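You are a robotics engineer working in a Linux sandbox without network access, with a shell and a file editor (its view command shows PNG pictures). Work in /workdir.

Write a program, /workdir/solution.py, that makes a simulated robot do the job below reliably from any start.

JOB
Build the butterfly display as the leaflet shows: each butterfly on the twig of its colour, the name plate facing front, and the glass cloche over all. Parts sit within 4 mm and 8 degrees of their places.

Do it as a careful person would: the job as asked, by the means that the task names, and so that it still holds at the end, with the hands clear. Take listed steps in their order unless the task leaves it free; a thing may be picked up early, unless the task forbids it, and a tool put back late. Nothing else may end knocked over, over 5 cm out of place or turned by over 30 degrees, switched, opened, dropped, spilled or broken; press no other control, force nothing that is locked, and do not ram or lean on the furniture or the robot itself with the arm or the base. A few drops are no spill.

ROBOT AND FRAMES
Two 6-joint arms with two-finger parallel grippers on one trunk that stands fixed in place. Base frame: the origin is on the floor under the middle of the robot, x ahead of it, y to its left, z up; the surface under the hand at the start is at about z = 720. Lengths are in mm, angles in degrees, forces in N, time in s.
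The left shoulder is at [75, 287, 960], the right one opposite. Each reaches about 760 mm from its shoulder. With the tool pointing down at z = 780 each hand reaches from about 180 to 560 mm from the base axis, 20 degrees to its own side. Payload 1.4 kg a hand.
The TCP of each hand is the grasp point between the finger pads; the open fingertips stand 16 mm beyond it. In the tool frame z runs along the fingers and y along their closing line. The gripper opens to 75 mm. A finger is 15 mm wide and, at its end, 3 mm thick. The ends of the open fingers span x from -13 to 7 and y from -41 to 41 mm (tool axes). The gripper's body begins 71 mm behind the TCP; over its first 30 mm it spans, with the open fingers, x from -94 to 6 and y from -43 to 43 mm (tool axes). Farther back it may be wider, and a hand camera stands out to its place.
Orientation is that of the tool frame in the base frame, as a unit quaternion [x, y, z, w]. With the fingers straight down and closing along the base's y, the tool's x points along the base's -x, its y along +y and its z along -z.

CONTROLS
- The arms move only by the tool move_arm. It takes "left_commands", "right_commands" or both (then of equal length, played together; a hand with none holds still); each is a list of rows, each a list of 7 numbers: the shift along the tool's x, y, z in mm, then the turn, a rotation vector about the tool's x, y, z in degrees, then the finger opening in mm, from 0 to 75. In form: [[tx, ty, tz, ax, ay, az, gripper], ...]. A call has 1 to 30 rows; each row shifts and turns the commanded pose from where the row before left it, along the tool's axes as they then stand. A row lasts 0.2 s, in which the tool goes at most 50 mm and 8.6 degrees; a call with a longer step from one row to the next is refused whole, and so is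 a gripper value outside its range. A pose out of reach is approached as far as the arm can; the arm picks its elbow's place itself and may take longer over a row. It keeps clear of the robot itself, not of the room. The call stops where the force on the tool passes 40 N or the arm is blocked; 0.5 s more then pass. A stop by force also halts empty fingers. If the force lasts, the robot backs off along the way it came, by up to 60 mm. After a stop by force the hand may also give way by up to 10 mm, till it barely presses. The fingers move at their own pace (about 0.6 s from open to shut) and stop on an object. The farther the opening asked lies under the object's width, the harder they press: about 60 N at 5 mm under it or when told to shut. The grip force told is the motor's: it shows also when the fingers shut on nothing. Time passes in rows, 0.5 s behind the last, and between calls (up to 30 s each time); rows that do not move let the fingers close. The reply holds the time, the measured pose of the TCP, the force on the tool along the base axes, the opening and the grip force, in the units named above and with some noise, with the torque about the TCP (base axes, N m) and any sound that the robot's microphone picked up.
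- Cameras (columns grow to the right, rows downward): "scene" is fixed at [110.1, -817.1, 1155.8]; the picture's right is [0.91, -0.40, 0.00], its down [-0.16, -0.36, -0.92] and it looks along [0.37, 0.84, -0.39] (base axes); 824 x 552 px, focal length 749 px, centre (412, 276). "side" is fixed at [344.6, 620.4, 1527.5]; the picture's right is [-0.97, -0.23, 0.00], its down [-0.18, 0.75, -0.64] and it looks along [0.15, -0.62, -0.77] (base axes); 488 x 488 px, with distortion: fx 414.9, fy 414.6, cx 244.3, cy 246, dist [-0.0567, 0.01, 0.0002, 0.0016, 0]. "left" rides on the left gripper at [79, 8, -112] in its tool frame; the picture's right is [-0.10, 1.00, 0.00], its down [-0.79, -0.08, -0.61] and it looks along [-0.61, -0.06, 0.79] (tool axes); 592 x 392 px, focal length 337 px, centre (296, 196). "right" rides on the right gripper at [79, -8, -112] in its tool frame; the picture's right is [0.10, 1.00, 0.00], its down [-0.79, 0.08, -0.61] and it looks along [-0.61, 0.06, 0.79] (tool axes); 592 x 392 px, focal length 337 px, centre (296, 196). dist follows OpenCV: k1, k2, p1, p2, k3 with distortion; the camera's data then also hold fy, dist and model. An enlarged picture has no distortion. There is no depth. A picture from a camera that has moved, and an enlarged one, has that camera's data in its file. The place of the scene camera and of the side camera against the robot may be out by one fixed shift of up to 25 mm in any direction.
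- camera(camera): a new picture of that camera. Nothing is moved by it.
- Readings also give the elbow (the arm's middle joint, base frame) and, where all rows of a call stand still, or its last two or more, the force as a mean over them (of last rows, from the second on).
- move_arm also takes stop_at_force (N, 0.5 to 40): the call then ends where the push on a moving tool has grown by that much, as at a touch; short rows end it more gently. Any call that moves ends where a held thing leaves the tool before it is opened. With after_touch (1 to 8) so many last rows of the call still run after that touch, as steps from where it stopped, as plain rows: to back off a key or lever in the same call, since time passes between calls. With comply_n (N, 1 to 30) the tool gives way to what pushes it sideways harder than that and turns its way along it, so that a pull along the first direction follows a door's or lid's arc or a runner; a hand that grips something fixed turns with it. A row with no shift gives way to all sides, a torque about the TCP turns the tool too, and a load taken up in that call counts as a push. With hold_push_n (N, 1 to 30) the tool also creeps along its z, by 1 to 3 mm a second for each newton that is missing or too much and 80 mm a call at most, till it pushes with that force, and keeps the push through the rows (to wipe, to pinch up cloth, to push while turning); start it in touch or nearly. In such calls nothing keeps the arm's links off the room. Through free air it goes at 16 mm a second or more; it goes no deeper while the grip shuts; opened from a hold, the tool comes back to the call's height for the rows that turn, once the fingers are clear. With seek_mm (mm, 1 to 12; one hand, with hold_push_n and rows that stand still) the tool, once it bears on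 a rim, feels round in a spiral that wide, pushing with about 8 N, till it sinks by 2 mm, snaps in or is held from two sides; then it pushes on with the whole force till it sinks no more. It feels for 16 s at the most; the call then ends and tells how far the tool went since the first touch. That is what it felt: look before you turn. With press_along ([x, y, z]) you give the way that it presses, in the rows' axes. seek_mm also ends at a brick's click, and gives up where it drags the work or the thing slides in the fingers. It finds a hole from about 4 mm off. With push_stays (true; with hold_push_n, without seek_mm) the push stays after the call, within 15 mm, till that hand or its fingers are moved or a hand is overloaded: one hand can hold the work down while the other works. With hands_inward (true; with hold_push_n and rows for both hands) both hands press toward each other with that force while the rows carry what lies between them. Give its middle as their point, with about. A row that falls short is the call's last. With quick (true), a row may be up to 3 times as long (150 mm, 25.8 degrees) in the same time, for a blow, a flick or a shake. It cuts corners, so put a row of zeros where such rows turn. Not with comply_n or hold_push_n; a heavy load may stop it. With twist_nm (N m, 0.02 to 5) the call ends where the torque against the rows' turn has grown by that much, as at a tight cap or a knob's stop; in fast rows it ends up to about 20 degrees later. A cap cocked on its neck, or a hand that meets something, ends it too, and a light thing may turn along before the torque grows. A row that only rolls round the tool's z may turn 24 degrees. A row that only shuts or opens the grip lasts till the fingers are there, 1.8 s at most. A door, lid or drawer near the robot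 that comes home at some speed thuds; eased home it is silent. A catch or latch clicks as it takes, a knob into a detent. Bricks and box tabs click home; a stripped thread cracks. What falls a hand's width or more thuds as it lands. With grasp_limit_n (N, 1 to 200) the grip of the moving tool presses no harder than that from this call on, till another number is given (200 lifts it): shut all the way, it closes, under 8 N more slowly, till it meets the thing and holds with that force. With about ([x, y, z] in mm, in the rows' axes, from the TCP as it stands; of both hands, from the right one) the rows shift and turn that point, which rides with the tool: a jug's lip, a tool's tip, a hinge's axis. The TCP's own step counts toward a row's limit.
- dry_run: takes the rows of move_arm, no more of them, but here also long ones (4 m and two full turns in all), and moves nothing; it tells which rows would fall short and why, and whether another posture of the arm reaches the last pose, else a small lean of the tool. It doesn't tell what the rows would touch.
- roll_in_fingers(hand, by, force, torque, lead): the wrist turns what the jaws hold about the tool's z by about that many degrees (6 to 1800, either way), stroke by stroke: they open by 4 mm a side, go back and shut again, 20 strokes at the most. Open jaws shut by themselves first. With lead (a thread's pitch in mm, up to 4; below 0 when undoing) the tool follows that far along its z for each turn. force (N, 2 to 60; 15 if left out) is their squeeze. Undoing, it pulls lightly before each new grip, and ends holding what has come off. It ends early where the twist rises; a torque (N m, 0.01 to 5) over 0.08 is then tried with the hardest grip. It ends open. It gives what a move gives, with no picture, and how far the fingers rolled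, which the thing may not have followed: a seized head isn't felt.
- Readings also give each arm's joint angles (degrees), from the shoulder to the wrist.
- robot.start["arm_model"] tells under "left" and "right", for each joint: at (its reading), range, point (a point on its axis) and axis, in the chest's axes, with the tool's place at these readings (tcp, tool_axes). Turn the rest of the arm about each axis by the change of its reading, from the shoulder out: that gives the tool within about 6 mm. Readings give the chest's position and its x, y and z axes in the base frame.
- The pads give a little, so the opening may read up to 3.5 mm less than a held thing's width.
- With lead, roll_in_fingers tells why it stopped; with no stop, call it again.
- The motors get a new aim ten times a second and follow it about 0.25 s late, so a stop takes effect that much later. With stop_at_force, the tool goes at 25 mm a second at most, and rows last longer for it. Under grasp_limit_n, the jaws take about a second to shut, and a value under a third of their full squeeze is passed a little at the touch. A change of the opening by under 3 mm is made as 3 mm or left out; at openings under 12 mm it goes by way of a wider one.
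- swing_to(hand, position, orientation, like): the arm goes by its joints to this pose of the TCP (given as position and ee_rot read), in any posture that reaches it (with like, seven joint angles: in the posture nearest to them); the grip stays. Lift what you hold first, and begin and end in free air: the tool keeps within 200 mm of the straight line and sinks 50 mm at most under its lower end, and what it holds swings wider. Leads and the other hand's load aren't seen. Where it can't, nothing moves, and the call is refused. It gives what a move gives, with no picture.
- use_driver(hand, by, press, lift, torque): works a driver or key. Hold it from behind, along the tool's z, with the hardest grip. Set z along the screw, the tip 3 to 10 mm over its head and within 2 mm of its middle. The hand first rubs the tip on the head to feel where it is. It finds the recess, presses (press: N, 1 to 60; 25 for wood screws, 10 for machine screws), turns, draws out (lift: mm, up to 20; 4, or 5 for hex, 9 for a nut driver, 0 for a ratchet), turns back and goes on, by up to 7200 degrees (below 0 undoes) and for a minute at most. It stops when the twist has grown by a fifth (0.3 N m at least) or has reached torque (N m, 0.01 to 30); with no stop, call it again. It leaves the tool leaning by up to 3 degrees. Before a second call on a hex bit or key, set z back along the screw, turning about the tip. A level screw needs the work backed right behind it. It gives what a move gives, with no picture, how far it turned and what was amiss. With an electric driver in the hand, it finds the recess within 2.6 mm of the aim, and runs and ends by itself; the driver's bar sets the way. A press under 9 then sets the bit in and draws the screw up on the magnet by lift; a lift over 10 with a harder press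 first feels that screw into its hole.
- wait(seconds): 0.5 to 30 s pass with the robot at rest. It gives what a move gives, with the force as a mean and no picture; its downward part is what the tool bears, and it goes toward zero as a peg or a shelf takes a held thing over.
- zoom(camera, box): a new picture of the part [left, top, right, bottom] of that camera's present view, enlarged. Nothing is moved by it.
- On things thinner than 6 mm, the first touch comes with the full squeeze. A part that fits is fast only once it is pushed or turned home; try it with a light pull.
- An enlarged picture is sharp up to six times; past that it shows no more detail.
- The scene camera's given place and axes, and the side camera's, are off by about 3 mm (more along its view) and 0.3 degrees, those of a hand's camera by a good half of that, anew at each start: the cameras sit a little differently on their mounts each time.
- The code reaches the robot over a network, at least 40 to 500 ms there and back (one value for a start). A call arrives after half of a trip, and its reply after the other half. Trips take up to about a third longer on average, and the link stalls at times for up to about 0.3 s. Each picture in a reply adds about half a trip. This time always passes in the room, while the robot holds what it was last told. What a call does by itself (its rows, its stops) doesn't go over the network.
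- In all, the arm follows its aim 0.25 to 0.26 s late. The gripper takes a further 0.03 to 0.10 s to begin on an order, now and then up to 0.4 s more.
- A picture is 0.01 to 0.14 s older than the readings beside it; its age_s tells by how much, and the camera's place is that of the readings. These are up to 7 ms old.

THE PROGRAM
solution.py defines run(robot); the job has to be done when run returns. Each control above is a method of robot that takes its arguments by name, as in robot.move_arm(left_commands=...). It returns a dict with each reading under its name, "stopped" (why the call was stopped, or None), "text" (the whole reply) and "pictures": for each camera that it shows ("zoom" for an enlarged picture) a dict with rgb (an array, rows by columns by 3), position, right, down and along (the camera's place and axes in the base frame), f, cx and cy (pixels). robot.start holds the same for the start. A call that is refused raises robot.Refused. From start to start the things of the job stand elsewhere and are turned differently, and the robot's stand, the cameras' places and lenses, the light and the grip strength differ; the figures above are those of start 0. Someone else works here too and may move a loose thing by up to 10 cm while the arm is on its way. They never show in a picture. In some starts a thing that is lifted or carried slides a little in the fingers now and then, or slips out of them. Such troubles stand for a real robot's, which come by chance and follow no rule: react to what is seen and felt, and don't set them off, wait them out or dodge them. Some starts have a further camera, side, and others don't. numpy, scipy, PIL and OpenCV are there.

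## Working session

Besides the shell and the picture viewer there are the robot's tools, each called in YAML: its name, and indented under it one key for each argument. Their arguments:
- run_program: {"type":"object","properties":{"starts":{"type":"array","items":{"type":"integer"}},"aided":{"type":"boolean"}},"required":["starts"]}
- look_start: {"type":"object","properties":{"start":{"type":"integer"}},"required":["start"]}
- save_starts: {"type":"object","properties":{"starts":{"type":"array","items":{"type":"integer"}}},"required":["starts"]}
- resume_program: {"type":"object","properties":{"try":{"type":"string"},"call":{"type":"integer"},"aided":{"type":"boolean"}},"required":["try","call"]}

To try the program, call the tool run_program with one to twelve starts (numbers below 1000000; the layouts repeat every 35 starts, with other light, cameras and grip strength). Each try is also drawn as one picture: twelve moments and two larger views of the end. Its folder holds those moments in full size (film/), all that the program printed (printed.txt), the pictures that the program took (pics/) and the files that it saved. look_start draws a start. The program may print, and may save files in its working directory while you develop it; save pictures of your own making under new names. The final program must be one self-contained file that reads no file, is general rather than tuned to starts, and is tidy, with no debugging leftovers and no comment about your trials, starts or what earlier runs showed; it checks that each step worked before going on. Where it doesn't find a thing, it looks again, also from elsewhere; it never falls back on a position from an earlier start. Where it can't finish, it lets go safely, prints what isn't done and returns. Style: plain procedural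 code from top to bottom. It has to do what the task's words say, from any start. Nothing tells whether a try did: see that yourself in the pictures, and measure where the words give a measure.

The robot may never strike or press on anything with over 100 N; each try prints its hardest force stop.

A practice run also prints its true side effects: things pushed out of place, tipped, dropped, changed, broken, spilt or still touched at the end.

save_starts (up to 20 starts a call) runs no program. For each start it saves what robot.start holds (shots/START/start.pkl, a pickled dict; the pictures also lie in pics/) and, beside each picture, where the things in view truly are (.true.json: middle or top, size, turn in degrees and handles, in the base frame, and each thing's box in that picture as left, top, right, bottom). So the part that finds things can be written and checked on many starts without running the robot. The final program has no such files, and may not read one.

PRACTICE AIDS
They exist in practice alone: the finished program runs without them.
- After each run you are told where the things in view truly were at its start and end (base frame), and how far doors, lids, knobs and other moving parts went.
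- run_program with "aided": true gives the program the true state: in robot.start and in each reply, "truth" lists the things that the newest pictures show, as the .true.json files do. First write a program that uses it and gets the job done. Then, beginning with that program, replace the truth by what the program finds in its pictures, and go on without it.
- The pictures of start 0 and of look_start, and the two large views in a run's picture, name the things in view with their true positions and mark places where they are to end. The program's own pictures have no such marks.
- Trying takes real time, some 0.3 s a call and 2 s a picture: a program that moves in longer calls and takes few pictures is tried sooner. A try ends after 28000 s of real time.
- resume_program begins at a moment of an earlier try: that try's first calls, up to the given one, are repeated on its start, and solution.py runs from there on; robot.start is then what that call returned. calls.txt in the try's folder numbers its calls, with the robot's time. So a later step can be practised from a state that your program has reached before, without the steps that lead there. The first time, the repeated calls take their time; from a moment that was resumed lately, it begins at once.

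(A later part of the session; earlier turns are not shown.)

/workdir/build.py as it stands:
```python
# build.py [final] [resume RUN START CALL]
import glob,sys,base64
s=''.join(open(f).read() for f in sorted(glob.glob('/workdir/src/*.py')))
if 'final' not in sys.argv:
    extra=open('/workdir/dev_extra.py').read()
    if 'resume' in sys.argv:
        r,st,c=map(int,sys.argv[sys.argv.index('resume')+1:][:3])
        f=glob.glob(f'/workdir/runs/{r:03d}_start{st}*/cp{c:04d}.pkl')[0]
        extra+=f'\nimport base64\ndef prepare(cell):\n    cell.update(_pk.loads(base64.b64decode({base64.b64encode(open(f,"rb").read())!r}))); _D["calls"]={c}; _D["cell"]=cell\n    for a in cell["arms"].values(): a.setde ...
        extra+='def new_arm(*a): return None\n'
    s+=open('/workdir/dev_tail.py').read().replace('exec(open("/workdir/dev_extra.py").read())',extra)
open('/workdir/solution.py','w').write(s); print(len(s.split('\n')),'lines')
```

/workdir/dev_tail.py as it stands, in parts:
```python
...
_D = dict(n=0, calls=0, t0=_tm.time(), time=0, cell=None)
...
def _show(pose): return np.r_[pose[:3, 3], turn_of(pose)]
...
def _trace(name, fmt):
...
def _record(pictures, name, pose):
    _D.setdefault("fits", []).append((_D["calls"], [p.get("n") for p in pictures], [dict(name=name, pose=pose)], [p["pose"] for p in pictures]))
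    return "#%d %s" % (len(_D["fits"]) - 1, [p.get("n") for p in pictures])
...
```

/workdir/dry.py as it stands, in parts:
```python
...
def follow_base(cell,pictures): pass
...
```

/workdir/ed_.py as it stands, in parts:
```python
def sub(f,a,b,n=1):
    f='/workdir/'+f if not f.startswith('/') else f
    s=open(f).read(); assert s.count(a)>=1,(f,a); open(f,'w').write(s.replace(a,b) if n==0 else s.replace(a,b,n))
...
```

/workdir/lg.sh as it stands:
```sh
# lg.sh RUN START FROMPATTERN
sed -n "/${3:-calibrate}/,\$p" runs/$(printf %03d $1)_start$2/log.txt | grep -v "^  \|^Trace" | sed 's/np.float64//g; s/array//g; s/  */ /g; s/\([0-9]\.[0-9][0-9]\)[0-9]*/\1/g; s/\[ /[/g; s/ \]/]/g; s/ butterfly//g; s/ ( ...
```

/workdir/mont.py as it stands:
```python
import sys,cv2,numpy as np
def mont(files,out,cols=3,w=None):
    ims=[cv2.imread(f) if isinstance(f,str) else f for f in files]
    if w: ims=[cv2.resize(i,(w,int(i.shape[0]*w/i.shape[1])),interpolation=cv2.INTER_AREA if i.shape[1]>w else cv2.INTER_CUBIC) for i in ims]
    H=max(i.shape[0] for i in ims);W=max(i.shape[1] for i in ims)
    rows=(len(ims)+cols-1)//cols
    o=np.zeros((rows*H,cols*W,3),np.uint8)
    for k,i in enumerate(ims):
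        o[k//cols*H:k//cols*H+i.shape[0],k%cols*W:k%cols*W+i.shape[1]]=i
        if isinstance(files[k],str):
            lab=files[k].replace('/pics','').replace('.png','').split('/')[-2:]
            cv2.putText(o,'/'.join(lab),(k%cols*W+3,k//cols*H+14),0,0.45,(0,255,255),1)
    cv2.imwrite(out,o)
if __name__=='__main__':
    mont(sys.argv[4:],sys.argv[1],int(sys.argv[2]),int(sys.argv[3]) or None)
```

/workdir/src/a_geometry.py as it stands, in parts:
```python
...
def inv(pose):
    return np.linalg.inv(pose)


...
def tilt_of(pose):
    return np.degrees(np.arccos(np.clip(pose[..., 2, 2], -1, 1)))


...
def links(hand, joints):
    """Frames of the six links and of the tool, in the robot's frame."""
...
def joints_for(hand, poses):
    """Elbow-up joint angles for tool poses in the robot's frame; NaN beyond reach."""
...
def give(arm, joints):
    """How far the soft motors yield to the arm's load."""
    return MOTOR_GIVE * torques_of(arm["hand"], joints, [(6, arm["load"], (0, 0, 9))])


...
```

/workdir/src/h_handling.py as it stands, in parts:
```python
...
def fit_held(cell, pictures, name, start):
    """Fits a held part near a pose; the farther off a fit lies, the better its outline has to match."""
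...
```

```bash
cd /workdir && cat src/h_handling.py src/z_main.py
```

```text
# ---------------------------------------------------------------- handling

HOVER, SQUEEZE, CLOCHE_MASS = 12.0, 40, 0.54
HELD_DOUBTS = {"cloche": (3, 3, 3, 1.5, 1.5, 0.1), **dict.fromkeys(BUTTERFLIES, (2, 2, 2, 4, 4, 0.2))}
KNOB, CLOCHE_STAGES = (0, 0, 201), (185, 150, 104, 60, 24)


def check_hold(cell, arm):
    """Notices when the fingers have lost their part, and notes where that was."""
    if arm["holds"] and not max(arm["gripped"] - 5, 1.5) < arm["width"] < arm["gripped"] + 5:
        cell["hints"][arm["holds"]] = tool_of(arm)[:2, 3]
        arm.update(holds=None, load=0.0)
        raise Trouble("it is not in the fingers")


def back_off(cell, arm):
    """Opens the fingers a little and draws the hand back along them."""
    set_fingers(cell, arm, min(max(arm["width"], arm["gripped"]) + SPARE_OPENING - 2, OPEN))
    tool = tool_of(arm)
    for back, speed in ((14, 0.15), (BACK_OFF, 0.4)):
        nudge(cell, arm, tool @ shift(0, 0, -back), speed=speed)


def lift(cell, arm, height):
    """Raises the held part straight up, slowly at first."""
    tool, done = tool_of(arm), 0
    while done < height:
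        done = min(done + (40 if done else 16), height)
        nudge(cell, arm, shift(0, 0, done) @ tool, speed=0.3 if done > 16 else 0.15)
        check_hold(cell, arm)


def take(cell, name, move):
    """Grips a part as planned and lifts it, unless the last looks on the way show it seated."""
    arm, pose = cell["arms"][move["hand"]], cell["poses"][name]
    aim = inv(pose) @ move["start"]
    grip = aim @ move["tool"]
    point, radius, doubt = SHAPES[name]["middle"], SHAPES[name]["radius"] + 8, (1.5, 2)
    if name == "cloche":
        point, radius, doubt = KNOB, 35, (2.5, 0.1)
    arm.update(opening=min(move["width"] + SPARE_OPENING, OPEN), gripped=move["width"])
    travel(cell, arm, motor_joints(arm, pose @ grip @ shift(0, 0, -BACK_OFF)))
    for back in (BACK_OFF, 20):
        settle(cell, arm, pose @ grip @ shift(0, 0, -back), 2.5)
        pose, rating = match(cell, [photograph(cell, arm, apply(pose, point), radius)], name, pose, doubt)
        if rating < 0.3:
            raise Trouble("it is no longer where it was")
    cell["poses"][name] = pose
    if is_seated(cell, name):
        return nudge(cell, arm, pose @ grip @ shift(0, 0, -BACK_OFF))
    settle(cell, arm, pose @ grip @ shift(0, 0, -7), 1.5, 2)
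    settle(cell, arm, pose @ grip, 1.0)
    held = inv(tool_of(arm)) @ pose @ aim
    set_fingers(cell, arm, 0.0, grasp_limit_n=SQUEEZE)
    if not max(move["width"] - 4.5, 1.5) < arm["width"] < move["width"] + 4:
        back_off(cell, arm)
        raise Trouble("the fingers did not shut on it")
    arm.update(holds=name, held=held, drift=np.zeros(3), watched=np.zeros(3), gripped=arm["width"],
               load=CLOCHE_MASS * (name == "cloche"))
    cell["poses"].pop(name)
    lift(cell, arm, CLOCHE_LIFT if name == "cloche" else LIFT)


def watch(cell, arm, points, distances):
    """Brings the other hand's camera to a new side from which it sees these points.

    It looks along the fingers' closing line if it can, as their own camera looks across that.
    """
    watcher, middle = other_arm(cell, arm), points.mean(axis=0)
    joints, eyes = viewpoints(watcher, middle, distances, (0, 12, 24, 34, 44, 54))
    blockers = standing_pieces(cell) + arm_pieces(arm, arm["joints"], arm["width"])
    blockers += placed_pieces(arm["holds"], held_pose(arm))
    blind, views = np.mean([hidden(point, eyes, blockers) for point in points], axis=0), unit(eyes - middle)
    if arm["holds"] == "cloche":
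        slant = 60 * (unit(views[:, :2]) @ unit(arm["watched"][:2])) ** 2 + 60 * np.abs(views[:, 2] - 0.6)
    else:
        slant = 9 / (0.15 + (views @ tool_of(arm)[:3, 1]) ** 2) + 10 * views[:, 2]
        slant += 15 * (views @ arm["watched"] > 0.96)
    costs = (70 * blind + slant + norm(eyes - middle) / 25 + np.abs(joints - watcher["joints"]).max(axis=1) / 15
             + RANDOM.uniform(0, 3, len(eyes)))
    if not go_to_best(cell, watcher, joints, costs, 35) and arm["holds"] == "cloche":
        raise Trouble("the other hand finds no place to watch from")
    arm["watched"] = unit((tool_of(watcher) @ watcher["camera"])[:3, 3] - middle)


def watch_rim(cell, arm):
    watch(cell, arm, apply(held_pose(arm), ring(82, 0, sides=12)) * (1, 1, 0.7), (340, 400, 460))


def pictures_of(cell, arm, seat):
    """Pictures of the held part and its seat: by its own hand's camera, then by the other's."""
    name, pose, watcher = arm["holds"], held_pose(arm), other_arm(cell, arm)
    if name != "cloche":
        point = (middle_of(name, pose) + seat[:3, 3]) / 2
        return [photograph(cell, each, point, SHAPES[name]["radius"] + 25) for each in (arm, watcher)]
    point, radius = (pose[:3, 3] + seat[:3, 3]) / 2, 75 + 0.4 * (pose[2, 3] - seat[2, 3])
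    pictures = [photograph(cell, arm, apply(pose, KNOB), 35), photograph(cell, watcher, point, radius)]
    watch_rim(cell, arm)
    return pictures + [photograph(cell, watcher, point, radius)]


def fit_held(cell, pictures, name, start):
    """Fits a held part near a pose; the farther off a fit lies, the better its outline has to match."""
    doubt = np.array(HELD_DOUBTS.get(name, (2, 2, 2, 4, 4, 4)))
    blockers, top = standing_pieces(cell), apply(start, 1.4 * SHAPES[name]["middle"])

    def merit(fit):
        change = inv(start) @ fit["pose"]
        return fit["support"] - 0.012 * np.sqrt(norm(change[:3, 3]) + tilt_of(change))

    rocks = np.zeros((1, 6)) if name == "cloche" else np.r_[np.zeros((1, 6)), 4 * np.eye(6)[3:5], -4 * np.eye(6)[3:5]]
    best = max((fit_edges(pictures, name, pose, doubt, blockers, slack=TIGHT) for pose in moved(start, rocks, top)),
               key=merit)
    for widening in (1, 2, 3, 4):
        if widening == 1 or best["support"] < (0.45 if name == "cloche" else 0.62):
            pose = search(pictures, name, [start], widening * doubt, blockers)[0]
            fit = fit_edges(pictures, name, pose, doubt, blockers, slack=TIGHT)
            best = fit if merit(fit) > merit(best) + 0.05 * (widening > 1) else best
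    return best


def observe(cell, arm, host, place):
    """The held part's pose against its host as the cameras see it, and how far the arm's readings are out."""
    name, read = arm["holds"], held_pose(arm)
    taken = pictures_of(cell, arm, cell["poses"][host] @ place)
    pictures = registered(cell, taken, host, placed_pieces(name, read))
    if not pictures and host != "tray":
        raise Trouble("the %s is not seen where it was" % host)
    pictures = pictures or taken
    drift = apply(pictures[0]["pose"] @ inv(taken[0]["pose"]), read[:3, 3]) - read[:3, 3]
    for picture in pictures[1:]:
        picture["other_arm"] = [(piece, shift(drift) @ pose) for piece, pose in picture["other_arm"]]
    fit = fit_held(cell, pictures, name, shift(drift - arm["drift"]) @ read)
    if fit["support"] < 0.33:
        raise Trouble("it does not sit in the fingers as expected")
    return fit["pose"], drift


def measure(cell, arm, host, place):
    """Notes how the part is seen to sit in the fingers; gives the change in mm and degrees."""
    before = held_pose(arm)
    pose, arm["drift"] = observe(cell, arm, host, place)
    arm["held"] = inv(tool_of(arm)) @ pose
    change = inv(before) @ pose
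    return norm(change[:3, 3]), tilt_of(change)


def over(cell, arm, host, place, height):
    """The tool's pose that has the held part at a height over a place on a host."""
    return shift(0, 0, height) @ cell["poses"][host] @ place @ inv(arm["held"])


def line_up(cell, arm, host, place, entry):
    """Brings the held part just over a place on a host, as both cameras see it."""
    travel(cell, arm, motor_joints(arm, over(cell, arm, host, place, entry + HOVER + 8)))
    settle(cell, arm, over(cell, arm, host, place, entry + HOVER), 2.5, 2)
    rings = [ring(5, entry + height, sides=5) for height in (1, HOVER / 2, HOVER, HOVER + 5)]
    watch(cell, arm, apply(cell["poses"][host] @ place, np.concatenate(rings)), (230, 280, 340, 420, 520))
    for index in range(5):
        distance, angle = measure(cell, arm, host, place)
        if angle > 10:
            raise Trouble("it has turned in the fingers")
        if index and distance < 1 and angle < 1.5:
            break
        settle(cell, arm, over(cell, arm, host, place, entry + 4.5), 1.2, 4)


def line_up_cloche(cell, arm, place):
    """Lowers the cloche over the display by stages, each after looks at its rim from two sides."""
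    offset = held_pose(arm)[:3, 3] - (cell["poses"]["base"] @ place)[:3, 3]
    height = offset[2] if norm(offset[:2]) < 20 else CLOCHE_STAGES[0]
    if norm(offset[:2]) >= 20:
        travel(cell, arm, motor_joints(arm, over(cell, arm, "base", place, height + 3)))
    watch_rim(cell, arm)
    for stage in [height] + [stage for stage in CLOCHE_STAGES if stage < height - 5]:
        for step in np.linspace(height, stage, int((height - stage) / 16) + 2)[1:]:
            settle(cell, arm, over(cell, arm, "base", place, step), 1.5, 3)
        for _ in range(4):
            if measure(cell, arm, "base", place)[0] < 2:
                break
            settle(cell, arm, over(cell, arm, "base", place, stage), 1.2, 4)
        height = stage


def sink(cell, arm, host, place, entry):
    """Lowers the held part into its seat, and sees at two depths that it is going in.

    Once it is in a branch, it takes that to the middle of its play.
    """
    def offset():
        return (inv(goal) @ held_pose(arm))[:3, 3]

    def aim(height, share):
        approach(cell, arm, goal @ shift(0, 0, height) @ inv(arm["held"]), share)
        check_hold(cell, arm)

    def is_seen_down_to(height):
        pose = observe(cell, arm, host, place)[0]
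        seen = (inv(cell["poses"][host] @ place) @ pose)[:3, 3]
        return norm(seen[:2]) < 5 and seen[2] < height

    goal = cell["poses"][host] @ place
    for _ in range(2):
        for index in range(10):
            if norm(offset()[:2]) < 0.45 + 0.07 * index and entry - 0.5 < offset()[2] < entry + 3.5:
                break
            aim(entry + 2, 0.75)
        hovering = arm["aim"]
        for share in (1.0, 0.7):
            if offset()[2] > entry - 4.5 and norm(offset()[:2]) < 3:
                aim(entry - 6, share)
        if offset()[2] < entry - 2:
            break
        drive(cell, arm, hovering, 0.15)
    if offset()[2] < entry - 2 and is_seen_down_to(entry - 2.8):
        middle = (true_seat(cell, host) if host in STANDS else cell["poses"][host]) @ place
        goal = frame(between(goal, middle, 0.6)[:3, :3], middle[:3, 3])
        for share in (1.0, 0.8, 0.8):
            if offset()[2] > 1.5 or (norm(offset()[:2]) > 1.5 and host in STANDS):
                aim(0.3, share)
        if is_seen_down_to(3.2):
            return
    drive(cell, arm, hovering, 0.15)
    raise Trouble("it does not go in")


def let_go(cell, arm, pose):
    """Eases the held part's weight off the arm and releases it; it then has this pose."""
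    if arm["load"]:
        arm["load"] = 0.0
        nudge(cell, arm, pose @ inv(arm["held"]), speed=0.1)
        settle(cell, arm, pose @ inv(arm["held"]), 2, 2)
    cell["poses"][arm["holds"]] = pose
    arm["holds"] = None
    back_off(cell, arm)


def lay(cell, arm, pose):
    """Lays the held part on the tray at this pose, if there is a way there."""
    tool = pose @ inv(arm["held"])
    if not try_travel(cell, arm, motor_joints(arm, shift(0, 0, 25) @ tool)):
        return False
    settle(cell, arm, shift(0, 0, 10) @ tool, 2, 2)
    settle(cell, arm, tool, 1.5, 2)
    let_go(cell, arm, held_pose(arm))
    return True


def put(cell, arm, move):
    """Takes the held part to the end of a planned move and lets go of it there."""
    name = arm["holds"]
    host, entry = SEATS[name][0] if move["final"] else "tray", SEATS[name][2]
    place = inv(cell["poses"][host]) @ move["end"]
    if not move["final"] and height_over_floor(name, move["end"]) < 1:
        if not lay(cell, arm, move["end"]):
            raise Trouble("there is no clear way to where it can be gripped anew")
        return
    if name == "cloche":
        line_up_cloche(cell, arm, place)
    else:
        line_up(cell, arm, host, place, entry)
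    sink(cell, arm, host, place, entry)
    let_go(cell, arm, cell["poses"][host] @ place)


def set_down(cell, arm):
    """Lays the held part on a free place of the tray as it is held, and lets go."""
    name, cloud = arm["holds"], obstacles(cell, arm)
    for spot in free_spots(cloud, 0):
        for yaw, pitch in itertools.product((0, 40, -40), (0, 20, 35)):
            tool = shift(spot) @ pointing(yaw, pitch)
            tool = shift(0, 0, max(-height_over_floor(name, tool @ arm["held"]), TRAY + 22)) @ tool
            if joint_room(rough_joints(arm, tool)) > 3 and gap_at(arm, tool, arm["width"], cloud) > 3:
                if lay(cell, arm, tool @ arm["held"]):
                    return
    raise Trouble("there is no place to set it down")


def is_seated(cell, name):
    """Whether a part is in its seat; one that has been tried often, or has passed before, gets more leeway."""
    error = inv(seat_of(cell, name)) @ cell["poses"][name]
    tilt, yaw, offset = tilt_of(error), abs(turn_of(error)[2]), apply(error, PIVOT) - PIVOT
    if name == "cloche":
        return norm(offset[:2]) < 5 and offset[2] < 3.2 and tilt < 2
    straight = name not in BUTTERFLIES or yaw < min(5 + cell["tries"][name] / 2, 7.5) + 2 * (name in cell["done"])
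    return norm(offset[:2]) < 4 and offset[2] < 3 and tilt < 10 and straight and (name in ROUND or yaw < 20)


def seen_seated(cell, pictures, name):
    """Whether these pictures show a part in its seat."""
    pictures = registered(cell, pictures, SEATS[name][0]) or pictures
    pose, rating = match(cell, pictures, name, cell["poses"][name], (1.5, 3), (0.5, 0.08))
    if rating > 0.4:
        cell["poses"][name] = pose
    return rating > 0.4 and is_seated(cell, name)


def install(cell, name):
    """Moves a part once, into its seat or toward it; tells whether it is then seen seated."""
    locate(cell, name)
    if is_seated(cell, name):
        return True
    move = plan(cell, name)
    arm = cell["arms"][move["hand"]]
    try:
        take(cell, name, move)
    except Trouble:
        check_hold(cell, arm)
        if not arm["holds"]:
            raise
    if not arm["holds"]:
        return True
    for attempt in range(7):
        try:
            move = plan(cell, name, regrip=attempt > 4) if attempt else move
            put(cell, arm, move)
            break
        except Trouble as trouble:
            check_hold(cell, arm)
            if not arm["holds"]:
                raise
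            print("%s: %s; trying again" % (name, trouble))
            if norm(held_pose(arm)[:2, 3] - move["end"][:2, 3]) < 25:
                height = CLOCHE_LIFT if name == "cloche" and attempt > 3 else 30
                lift(cell, arm, move["end"][2, 3] + height - held_pose(arm)[2, 3])
    else:
        set_down(cell, arm)
        return False
    if name == "cloche" or not move["final"]:
        return False
    point, radius = middle_of(name, move["end"]), SHAPES[name]["radius"] + 25
    return seen_seated(cell, [photograph(cell, each, point, radius) for each in cell["arms"].values()], name)


# --------------------------------------------------------------------- job

STEPS = (("fir cone", "snail", "toadstool", "name plate"),
         ("lower branch",),
         ("blue butterfly", "white butterfly", "green butterfly", "orange butterfly"),
         ("upper branch",),
         ("pink butterfly", "yellow butterfly", "purple butterfly", "teal butterfly", "red butterfly"),
         ("cloche",))
TRIES = 12


def prepare(cell):
    """Finds the base, learns each arm's errors from it and looks where the parts are."""
    for arm in cell["arms"].values():
        follow(cell, arm, [arm["joints"], REST])
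    find_base(cell)
    for hand in HANDS[::-1]:
        calibrate(cell, cell["arms"][hand])
        stand_back(cell, cell["arms"][hand])
    take_stock(cell)


def review(cell):
    """Looks over the display from both sides; small parts that are not seen seated are no longer done."""
    pictures, middle = [], apply(cell["poses"]["base"], (0, 0, 55))
    for arm in cell["arms"].values():
        pictures += look_at(cell, arm, middle, 110, 2, (280, 340, 400))
    follow_base(cell, pictures)
    cell["done"] = [name for name in cell["done"] if name in STANDS or seen_seated(cell, pictures, name)]


def follow_base(cell, pictures):
    """Notes where the base stands, if the pictures show that it has been pushed."""
    known = cell["poses"]["base"]
    fit = fit_edges(pictures, "base", known, (6, 6, 0.1, 0.01, 0.01, 3), standing_pieces(cell, ["base"]), FAR)
    change = inv(known) @ fit["pose"]
    if fit["support"] > 0.6 and (norm(change[:2, 3]) > 2.5 or abs(turn_of(change)[2]) > 1.5):
        note_move(cell, "base", fit["pose"] @ inv(known))


def complete(cell, names):
    """Works on these parts until all are seated; a stubborn one waits while the others go in."""
    tries = cell["tries"]
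    while any(name not in cell["done"] for name in names):
        name = min((name for name in names if name not in cell["done"]), key=lambda name: tries[name] // 4)
        if tries[name] >= TRIES:
            raise Trouble("the %s would not go into its place" % name)
        tries[name] += 1
        try:
            if install(cell, name):
                cell["done"].append(name)
                if name in STANDS:
                    seat = seat_of(cell, name)
                    cell["poses"][name] = seat @ spin(2, turn_of(inv(seat) @ cell["poses"][name])[2])
        except Trouble as trouble:
            print("%s: %s" % (name, trouble))
            if holder_of(cell, name):
                raise


def run(robot):
    cell = dict(robot=robot, poses={}, hints={}, done=[], tries=dict.fromkeys(SEATS, 0),
                arms={hand: new_arm(robot.start, hand) for hand in HANDS})
    due = []
    try:
        prepare(cell)
        for step in STEPS:
            due += step
            complete(cell, due)
            if len(step) > 1:
                review(cell)
                complete(cell, due)
    except (Trouble, robot.Refused) as trouble:
        print("Stopped: %s." % trouble)
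    for arm in cell["arms"].values():
        try:
            if arm["holds"]:
                set_down(cell, arm)
            stand_back(cell, arm)
        except (Trouble, robot.Refused) as trouble:
            print("The %s hand is not clear: %s." % (arm["hand"], trouble))
    missing = [name for step in STEPS for name in step if name not in cell["done"]]
    print("Not done: %s." % ", ".join(missing) if missing else "The display is complete.")
```

```bash
cd /workdir && cat dry.py dev_tail.py dev_extra.py ed_.py lg2.sh
```

```text
# offline flow test: kinematic fake robot, stubbed vision.  dry.py cellfile...
exec(open("/workdir/devlib.py").read())
import traceback
G=globals()
class Fake:
    class Refused(Exception): pass
    def __init__(s,cell): s.cell=cell; s.cmd={h:a['command'].copy() for h,a in cell['arms'].items()}; s.w={h:75. for h in HANDS}; s.calls=0; s.rows=0; s.pics=0; s.worst=[]
    def move_arm(s,left_commands=None,right_commands=None,**k):
        h='left' if left_commands else 'right'; rows=left_commands or right_commands; s.calls+=1; s.rows+=len(rows); arm=s.cell['arms'][h]
        assert len(rows)<=30
        for r in rows:
            assert norm(np.array(r[:3]))<=50 and norm(np.array(r[3:6]))<=8.6 and 0<=r[6]<=75,r
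            s.cmd[h]=s.cmd[h]@twist(np.array(r[:6])); s.w[h]=r[6] if r[6]>0 else arm['gripped']-(0 if arm['holds'] else 1)
        j=joints_for(h,s.cmd[h]); assert joint_room(j)>-4,j
        out=dict(stopped=None)
        for x in HANDS: out.update({x+'_position':s.cmd[x][:3,3],x+'_ee_rot':Rotation.from_matrix(s.cmd[x][:3,:3]).as_quat(),x+'_width':s.w[x]})
        return out
def photograph(cell,arm,point,radius):
    cell['robot'].pics+=1
    return dict(pose=tool_of(arm)@arm['camera'],other_arm=[])
def match(cell,pictures,name,pose,doubt,slack=None): return pose,0.8
def registered(cell,pictures,host,blockers=()): return pictures
def follow_base(cell,pictures): pass
def guesses(cell,pictures,name): return []
def desc(T):
    y=heading(T[:,1])-90; d=spin(2,-y)@T
    return '%s y%.0f p%.0f'%((T@[0,0,12,1])[:3].round().astype(int),wrap(y),np.degrees(np.arctan2(d[0,2],-d[2,2])))
_plan=plan
def plan(cell,name,regrip=False):
    t=time.time(); m=_plan(cell,name,regrip)
    OUT.append('%s %.0f%s %s'%(name[:4],m['merit']+20,m['hand'][0],desc(m['tool']).split('] ')[1])+('' if m['final'] else ' ->STOP%s t%.0f'%(middle_of(name,m['end']).round(),tilt_of(m['end'])))+(' %.0fs'%(time.time()-t) if time.time()-t>3 else '')); return m
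def print(*a): OUT.append('<<'+' '.join(map(str,a))+'>>')
OUT=[]
import builtins
def load(f):
    cell=pickle.load(open(f,'rb')); cell.update(hints={},tries=dict.fromkeys(SEATS,0)); cell.setdefault('done',[])
    for a in cell['arms'].values(): a.setdefault('gripped',0); a.setdefault('command',links(a['hand'],a['joints'])[-1]); a.setdefault('drift',np.zeros(3))
    cell['robot']=Fake(cell); return cell
def go(cell,steps=STEPS):
    due=[]; t=time.time(); OUT.clear()
    try:
        for step in steps:
            due+=step; complete(cell,due)
            if len(step)>1: review(cell)
        for a in cell['arms'].values(): stand_back(cell,a)
    except Trouble as e: print('STOP',e)
    except Exception: print(traceback.format_exc()[-700:])
    r=cell['robot']; return '%.0fs calls %d rows %d pics %d: '%(time.time()-t,r.calls,r.rows,r.pics)+' | '.join(OUT)
if __name__=='__main__':
    for f in sys.argv[1:]:
        if '/' in f and not f.endswith('pkl'): r,s=map(int,f.split('/')); f=sorted(glob.glob(rundir((r,s))+'/cp*.pkl'))[0]
        elif not f.endswith('pkl'): f=f'v/cell{f}.pkl'
        builtins.print(f[-24:],go(load(f)),flush=True)


# ======================================================= development logging
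import pickle as _pk, time as _tm, traceback as _tb, os as _os
np.set_printoptions(precision=2, suppress=True, linewidth=200)
_D = dict(n=0, calls=0, t0=_tm.time(), time=0, cell=None)
_LOG = open("log.txt", "w", buffering=1)
import builtins as _bi
def log(*a): _bi.print("[%d %.0fs]" % (_D["calls"], _D["time"]), *a, file=_LOG)
def _show(pose): return np.r_[pose[:3, 3], turn_of(pose)]
class _Proxy:
    def __init__(s, r): s.r = r; s.start = r.start; s.Refused = r.Refused
    def __getattr__(s, name):
        def f(**k):
            r = getattr(s.r, name)(**k); _D["calls"] += 1; _D["reply"] = r; _D["time"] = r.get("time", _D["time"])
            if name == "move_arm":
                h = "left" if "left_commands" in k else "right"
                _D.setdefault("moves", []).append((_D["calls"], h, k, {a: b for a, b in r.items() if a != "pictures"}, _D["cell"]["arms"][h]["command"].copy()))
                odd = [l for l in r["text"].split("\n") if ":" not in l or any(w in l.lower() for w in ("reach", "short", "sound", "heard", "thud", "click", "seek", "felt"))]
                if r["stopped"] or odd: log("   !", h, r["stopped"], odd)
            return r
        return f
_PIECES = {id(p): i for i, p in enumerate([*FINGERS[-1], *FINGERS[1], *PALM, *ARM_PIECES.values()])}
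_photograph = photograph
def photograph(cell, arm, point, radius):
    p = _photograph(cell, arm, point, radius); p["n"] = _D["calls"]; shot = _D["reply"]["pictures"]["zoom"]
    cv2.imwrite("p%04d.png" % p["n"], shot["rgb"][:, :, ::-1])
    _pk.dump(dict(shot={a: b for a, b in shot.items() if a != "rgb"}, pose=p["pose"], hand=arm["hand"], point=point, radius=radius, arms=cell["arms"], poses=cell["poses"],
                  blockers=[(_PIECES[id(a)], p["pose"] @ b) for a, b in p["fingers"]] + [(_PIECES[id(a)], b) for a, b in p["other_arm"]]), open("p%04d.pkl" % p["n"], "wb"))
    return p
def _trace(name, fmt):
    g = globals().get(name)
    if g is None: return
    def f(*a, **k):
        t = _tm.time()
        try: r = g(*a, **k)
        except Trouble as e: log(name, "TROUBLE", e); raise
        try: log(name, fmt(r, *a, **k), "(%.1fs)" % (_tm.time() - t))
        except Exception as e: log(name, "fmt error", repr(e))
        return r
    globals()[name] = f
def _record(pictures, name, pose):
    _D.setdefault("fits", []).append((_D["calls"], [p.get("n") for p in pictures], [dict(name=name, pose=pose)], [p["pose"] for p in pictures]))
    return "#%d %s" % (len(_D["fits"]) - 1, [p.get("n") for p in pictures])
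_fit_edges = fit_edges
def fit_edges(pictures, name, *a, **k):
    r = _fit_edges(pictures, name, *a, **k); _D["last"] = (_D.get("last", []) + [r])[-2:]; return r
def _match_text(r, cell, pictures, name, pose, doubt, slack=None):
    f = [f for f in _D["last"] if np.allclose(f["pose"], r[0])][0]
    return "%s %s %s d%s r%.2f s%.2f" % (_record(f["pictures"], name, r[0]), name, _show(r[0]).round(1), np.r_[r[0][:3, 3] - pose[:3, 3], turn_of(r[0] @ inv(pose))].round(1), r[1], f["support"])
def _reg_text(r, cell, pictures, host, blockers=()):
    if r is None: return "%s %s NONE" % (_record(pictures, host, cell["poses"][host]), host)
    c = cell["poses"][host][:3, 3]
    return "%s %s s%.2f yaw %.1f %s" % (_record(r, host, cell["poses"][host]), host, _D["last"][-1]["support"], turn_of(cell["poses"][host])[2], " ".join(str((apply(a["pose"] @ inv(b["pose"]), c) - c).round(1)) for a, b in zip(r, pictures)))
_match = match
_trace("match", _match_text)
_trace("registered", _reg_text)
_trace("observe", lambda r, cell, arm, host, place: "off %s drift %s" % (_show(inv(cell["poses"][host] @ place) @ r[0]).round(1), r[1].round(1)))
_trace("follow_base", lambda r, cell, pictures: "%s fit %s s%.2f" % (_show(cell["poses"]["base"]).round(1), _show(_D["last"][-1]["pose"]).round(1), _D["last"][-1]["support"]))
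_guesses, _loud = guesses, match
def guesses(cell, pictures, name):
    global match
    match = _match
    try: g = _guesses(cell, pictures, name)
    finally: match = _loud
    log("guesses", name, np.array([x[1] for x in g]), (middle_of(name, g[0][0]).round(), "tilt %.0f" % tilt_of(g[0][0])) if g else None); return g
def _grip_text(T):
    y = heading(T[:, 1]) - 90; d = spin(2, -y) @ T
    return "%s y%.0f p%.0f" % ((T @ [0, 0, 14, 1])[:3].round().astype(int), wrap(y), np.degrees(np.arctan2(d[0, 2], -d[2, 2])))
_trace("plan", lambda m, cell, name, regrip=False: "%s merit %.0f %s %s %s" % (name, m["merit"] + 20, m["hand"], _grip_text(m["tool"]), "" if m["final"] else "STOP %s" % _show(m["end"]).round()))
_trace("take", lambda r, cell, name, move: "width %.1f" % cell["arms"][move["hand"]]["width"])
_trace("sink", lambda r, cell, arm, host, place, entry: "%s" % (held_pose(arm)[:3, 3] - (cell["poses"][host] @ place)[:3, 3]).round(1))
_trace("is_seated", lambda r, cell, name: "%s %s %s" % (name, r, _show(inv(seat_of(cell, name)) @ cell["poses"][name]).round(1)))
for _n in ("put", "locate", "set_down", "review"): _trace(_n, lambda r, *a, **k: "")
_install = install
def install(cell, name):
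    _pk.dump({k: v for k, v in cell.items() if k != "robot"}, open("cp%04d.pkl" % _D["calls"], "wb")); log("=====", name)
    return _install(cell, name)
_print = _bi.print
def print(*a, **k):
    if "file" not in k: log("PRINT", *a)
    _print(*a, **k)
_trace("calibrate", lambda r, cell, arm: (arm["hand"], arm["offsets"], _show(arm["mount"]), _show(inv(arm["lens"]) @ arm["camera"])))
_new_arm = new_arm
_send = send
def send(cell, *a, **k):
    _D["cell"] = cell
    return _send(cell, *a, **k)
exec(open("/workdir/dev_extra.py").read())
_run = run
def run(robot):
    try: _run(_Proxy(robot))
    except SystemExit: pass
    except Exception: log(_tb.format_exc()); print(_tb.format_exc().strip().split("\n")[-1])
    finally:
        _pk.dump({k: _D.get(k) for k in ("fits", "moves")}, open("log.pkl", "wb"))
        print("calls", _D["calls"], "robot time %.0f" % _D["time"], "real %.0f" % (_tm.time() - _D["t0"]), "cpu %.0f" % _tm.process_time(), "rss", __import__("resource").getrusage(0).ru_maxrss // 1024)
def print(*a, **k): log("PRINT", *a)
_install2 = install
def install(cell, name):
    if _D["calls"] > 1150 or cell["tries"][name] > 5: log("ABORT"); _print("abort at", name); raise SystemExit
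    return _install2(cell, name)
def sub(f,a,b,n=1):
    f='/workdir/'+f if not f.startswith('/') else f
    s=open(f).read(); assert s.count(a)>=1,(f,a); open(f,'w').write(s.replace(a,b) if n==0 else s.replace(a,b,n))
A,B,C,D,E_,F,G,H,Z=['src/'+x+'.py' for x in 'a_geometry b_shapes c_vision d_motion e_looking f_finding g_planning h_handling z_main'.split()]
def func(f,name,text):
    import re
    f='/workdir/'+f; s=open(f).read(); a=s.index('def '+name+'('); m=re.search(r'\n\n\n(?=\S)',s[a:]); b=a+m.start() if m else len(s.rstrip('\n'))
    open(f,'w').write(s[:a]+text.strip('\n')+s[b:])
# lg2.sh RUN START FROMCALL TOCALL : terse log without match lines (M=1 keeps them)
W=${W:-150} ./lg.sh $1 $2 | sed 's/^\[\([0-9]*\) [0-9]*s\]/\1/' | awk -v a=$3 -v b=$4 '$1>=a && $1<=b' | grep -v "locate $\|locate$\|put $\|put$\|put TROUBLE\|sink TROUBLE\|observe TROUBLE\|take TROUBLE" | { if [ -z "$M" ]; then grep -v " match #" | sed 's/registered \(#[0-9]*\) \[[^]]*\] \(.* yaw [-0-9.]*\).*/\1 \2/; s/ drift.*//; s/observe //'; else cat; fi; }
```

```bash
cd /workdir && python3 - <<'E'
from ed_ import *
sub('dry.py',"out=dict(stopped=None)","out=dict(stopped=None,text='')\n        s.read[h]=links(h,j-arm['friction']+give(arm,j))[-1]")
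sub('dry.py',"s.w={h:75.","s.read={h:links(h,a['joints'])[-1] for h,a in cell['arms'].items()}; s.w={h:75.")
sub('dry.py',"s.cmd[x][:3,3],x+'_ee_rot':Rotation.from_matrix(s.cmd[x][:3,:3])","s.read[x][:3,3],x+'_ee_rot':Rotation.from_matrix(s.read[x][:3,:3])")
sub('dry.py',"a.setdefault('drift',np.zeros(3))","a.setdefault('drift',np.zeros(3)); a.setdefault('aim',a['joints']); a.setdefault('friction',np.zeros(6)); a.setdefault('watched',np.zeros(3))")
sub('dry.py',"def follow_base(","def fit_held(cell,pictures,name,start): return dict(pose=start,support=.8)\ndef follow_base(")
sub('build.py','a.setdefault("drift",np.zeros(3))','a.setdefault("drift",np.zeros(3)); a.setdefault("aim",joints_for(a["hand"],a["command"])); a.setdefault("friction",np.zeros(6)); a.setdefault("watched",np.zeros(3))')
sub('dev_tail.py','''"%s %s s%.2f yaw %.1f %s" % (_record(r, host, cell["poses"][host]), host, _D["last"][-1]["support"], turn_of''','''"%s %s s%.2f tilt %.1f yaw %.1f %s" % (_record(r, host, cell["poses"][host]), host, _D["last"][-1]["support"], tilt_of(cell["poses"][host]), turn_of''')
sub('dev_tail.py','_trace("observe"','_trace("fit_held", lambda r, cell, pictures, name, start: "%s s%.2f d%s" % (_record(r["pictures"], name, r["pose"]).split(" [")[0], r["support"], _show(inv(start) @ r["pose"]).round(1)))\n_trace("observe"')
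E
python3 build.py && cat devlib.py | head -40 && time python3 dry.py 20/0 20/2 20/7 20/15 20/18
```

```text
2154 lines
# development helpers on top of the production modules
import glob,pickle,time,sys,os
sys.path.insert(0,'/workdir')
for f in sorted(glob.glob('/workdir/src/*.py')): exec(compile(open(f).read(),f,'exec'))
from mont import mont
np.set_printoptions(precision=2,suppress=True,linewidth=170)
def draw(picture,bodies,blockers=(),scale=1,cam=None,crop=None):
    p=dict(picture); p['pose']=picture['pose'] if cam is None else cam
    I=np.clip(np.maximum(np.exp(p['log'])-.04,0)[:,:,::-1]**.75*255,0,255).astype('u1'); I=cv2.resize(I,None,fx=scale,fy=scale,interpolation=cv2.INTER_CUBIC)
    for b in bodies:
        oth=[x for o in bodies if o is not b for x in placed_pieces(o['name'],o['pose'])]
        X=outline(p,b['name'],b['pose'],oth+list(blockers))[0]
        for u in (project(p,apply(b['pose'],X))+.5)*scale-.5: cv2.circle(I,tuple((u*4).astype(int)),4,(255,255,0),-1,cv2.LINE_AA,2)
    return I
def old(run):
    import meas
    out={}
    for n,p in meas.loadc(run).items():
        if p['cam'] not in HANDS: continue
        w=p['last'][p['cam']+'_width']
        out[n]=lambda p=p,w=w:picture_from(dict(p,rgb=meas.img(p)),p['T'],np.ones(3),[(a,p['tool'][p['cam']]@b) for a,b in hand_pieces(w)[:8]])
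    return out
def show(pose): return np.r_[pose[:3,3],turn_of(pose)]
_ALL=[*FINGERS[-1],*FINGERS[1],*PALM,*ARM_PIECES.values()]
def rundir(r): return glob.glob(f'/workdir/runs/{r:03d}_*')[0] if isinstance(r,int) else f'/workdir/runs/{r[0]:03d}_start{r[1]}'
def numbers(r): return sorted(int(f[-8:-4]) for f in glob.glob(rundir(r)+'/p[0-9]*.pkl'))
def meta(r,n): return pickle.load(open(f'{rundir(r)}/p{n:04d}.pkl','rb'))
def pic(r,n,balance=None):
    m=meta(r,n); rgb=cv2.imread(f'{rundir(r)}/p{n:04d}.png')[:,:,::-1]
    p=picture_from(dict(m['shot'],rgb=rgb),m['pose'],m['point'],m['arms'][m['hand']]['balance'] if balance is None else balance,[(_ALL[i],inv(m['pose'])@b) for i,b in m['blockers'][:8]],[(_ALL[i],b) for i,b in m['blockers'][8:]]); p.update(n=n,hand=m['hand']); return p
ns/020_start0/cp0075.pkl 23s calls 364 rows 2088 pics 254: fir  -0l y-60 p30 | snai -1l y0 p40 | toad 1l y-180 p-10 | name -2r y90 p0 | lowe 0l y-50 p30 | blue -10r y90 p25 | whit -9r y-90 p-20 | gree -7r y-90 p-20 | oran -6r y90 p15 | uppe 0r y30 p30 | pink -15r y90 p30 | yell -9r y79 p20 | purp -8r y-90 p-20 | teal -5r y-90 p-20 | red  -7r y-90 p-15 | cloc -3l y-50 p70
ns/020_start2/cp0077.pkl 41s calls 388 rows 2275 pics 259: fir  -2r y-10 p40 | snai -2l y-100 p30 | toad -66l y0 p120 ->STOP[-150.  111.  -27.] t76 | <<toadstool: there is no clear way to where it can be gripped anew; trying again>> | toad -24l y0 p120 ->STOP[-150.  111.  -27.] t76 | <<toadstool: there is no clear way to where it can be gripped anew; trying again>> | toad -24l y0 p120 ->STOP[-150.  111.  -27.] t76 | toad -1r y-180 p-30 | name -1r y90 p0 | lowe 0r y0 p30 | blue -6r y-90 p-15 | whit -9r y-90 p-20 | gree -11r y-101 p-5 | oran -8r y101 p-5 | uppe -6r y90 p60 | pink -15r y79 p30 | yell -8r y-90 p0 | purp -6r y-90 p-20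 | teal -8r y-101 p-15 | red  -7r y-90 p-5 | cloc -3l y-60 p75
ns/020_start7/cp0078.pkl 27s calls 372 rows 2297 pics 254: fir  2r y-30 p0 | snai -2l y-70 p30 | toad 0l y-30 p30 | name -1r y90 p0 | lowe 2r y0 p0 | blue -1r y90 p0 | whit -0r y-90 p0 | gree -1r y90 p0 | oran -0r y-90 p0 | uppe 1r y-60 p-15 | pink -0r y90 p0 | yell -1r y-79 p0 | purp -1r y-90 p0 | teal -0r y-90 p0 | red  -2r y-90 p-5 | cloc -3l y-70 p75
s/020_start15/cp0077.pkl 38s calls 403 rows 2431 pics 264: fir  -72l y0 p135 ->STOP[-150. -125.  -26.] t90 9s | fir  -27r y-180 p-70 ->STOP[  21. -420.  -26.] t90 | fir  -5r y0 p50 | snai -1l y-90 p30 | toad 1l y-160 p-20 | name -1r y90 p0 | lowe -6l y75 p-30 | blue -3r y-79 p-5 | whit -7r y-90 p-20 | gree -3r y-90 p-5 | oran -1r y90 p0 | uppe 1r y135 p-15 | pink -8r y90 p25 | yell -4r y-79 p-5 | purp -6r y-90 p-15 | teal -1r y-90 p-10 | red  -3r y-90 p-15 | cloc -3l y-60 p70
s/020_start18/cp0075.pkl 20s calls 385 rows 2172 pics 266: fir  -1l y-50 p40 | snai -3l y110 p40 | toad -1l y-110 p50 | name -3r y90 p15 | lowe -28l y-45 p-30 ->STOP[-85. 174.   0.] t0 | lowe -1l y0 p50 | blue -18r y-90 p-20 | whit -32r y79 p40 | gree -65r y79 p70 | oran -23r y-101 p-10 | uppe -1l y-45 p45 | pink -38r y79 p40 | yell -21r y-90 p-10 | purp -17r y-101 p-20 | teal -15r y-101 p-20 | red  -23r y79 p40 | cloc -3l y-40 p75
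real	2m31.400s
user	2m44.712s
sys	0m0.608s
```

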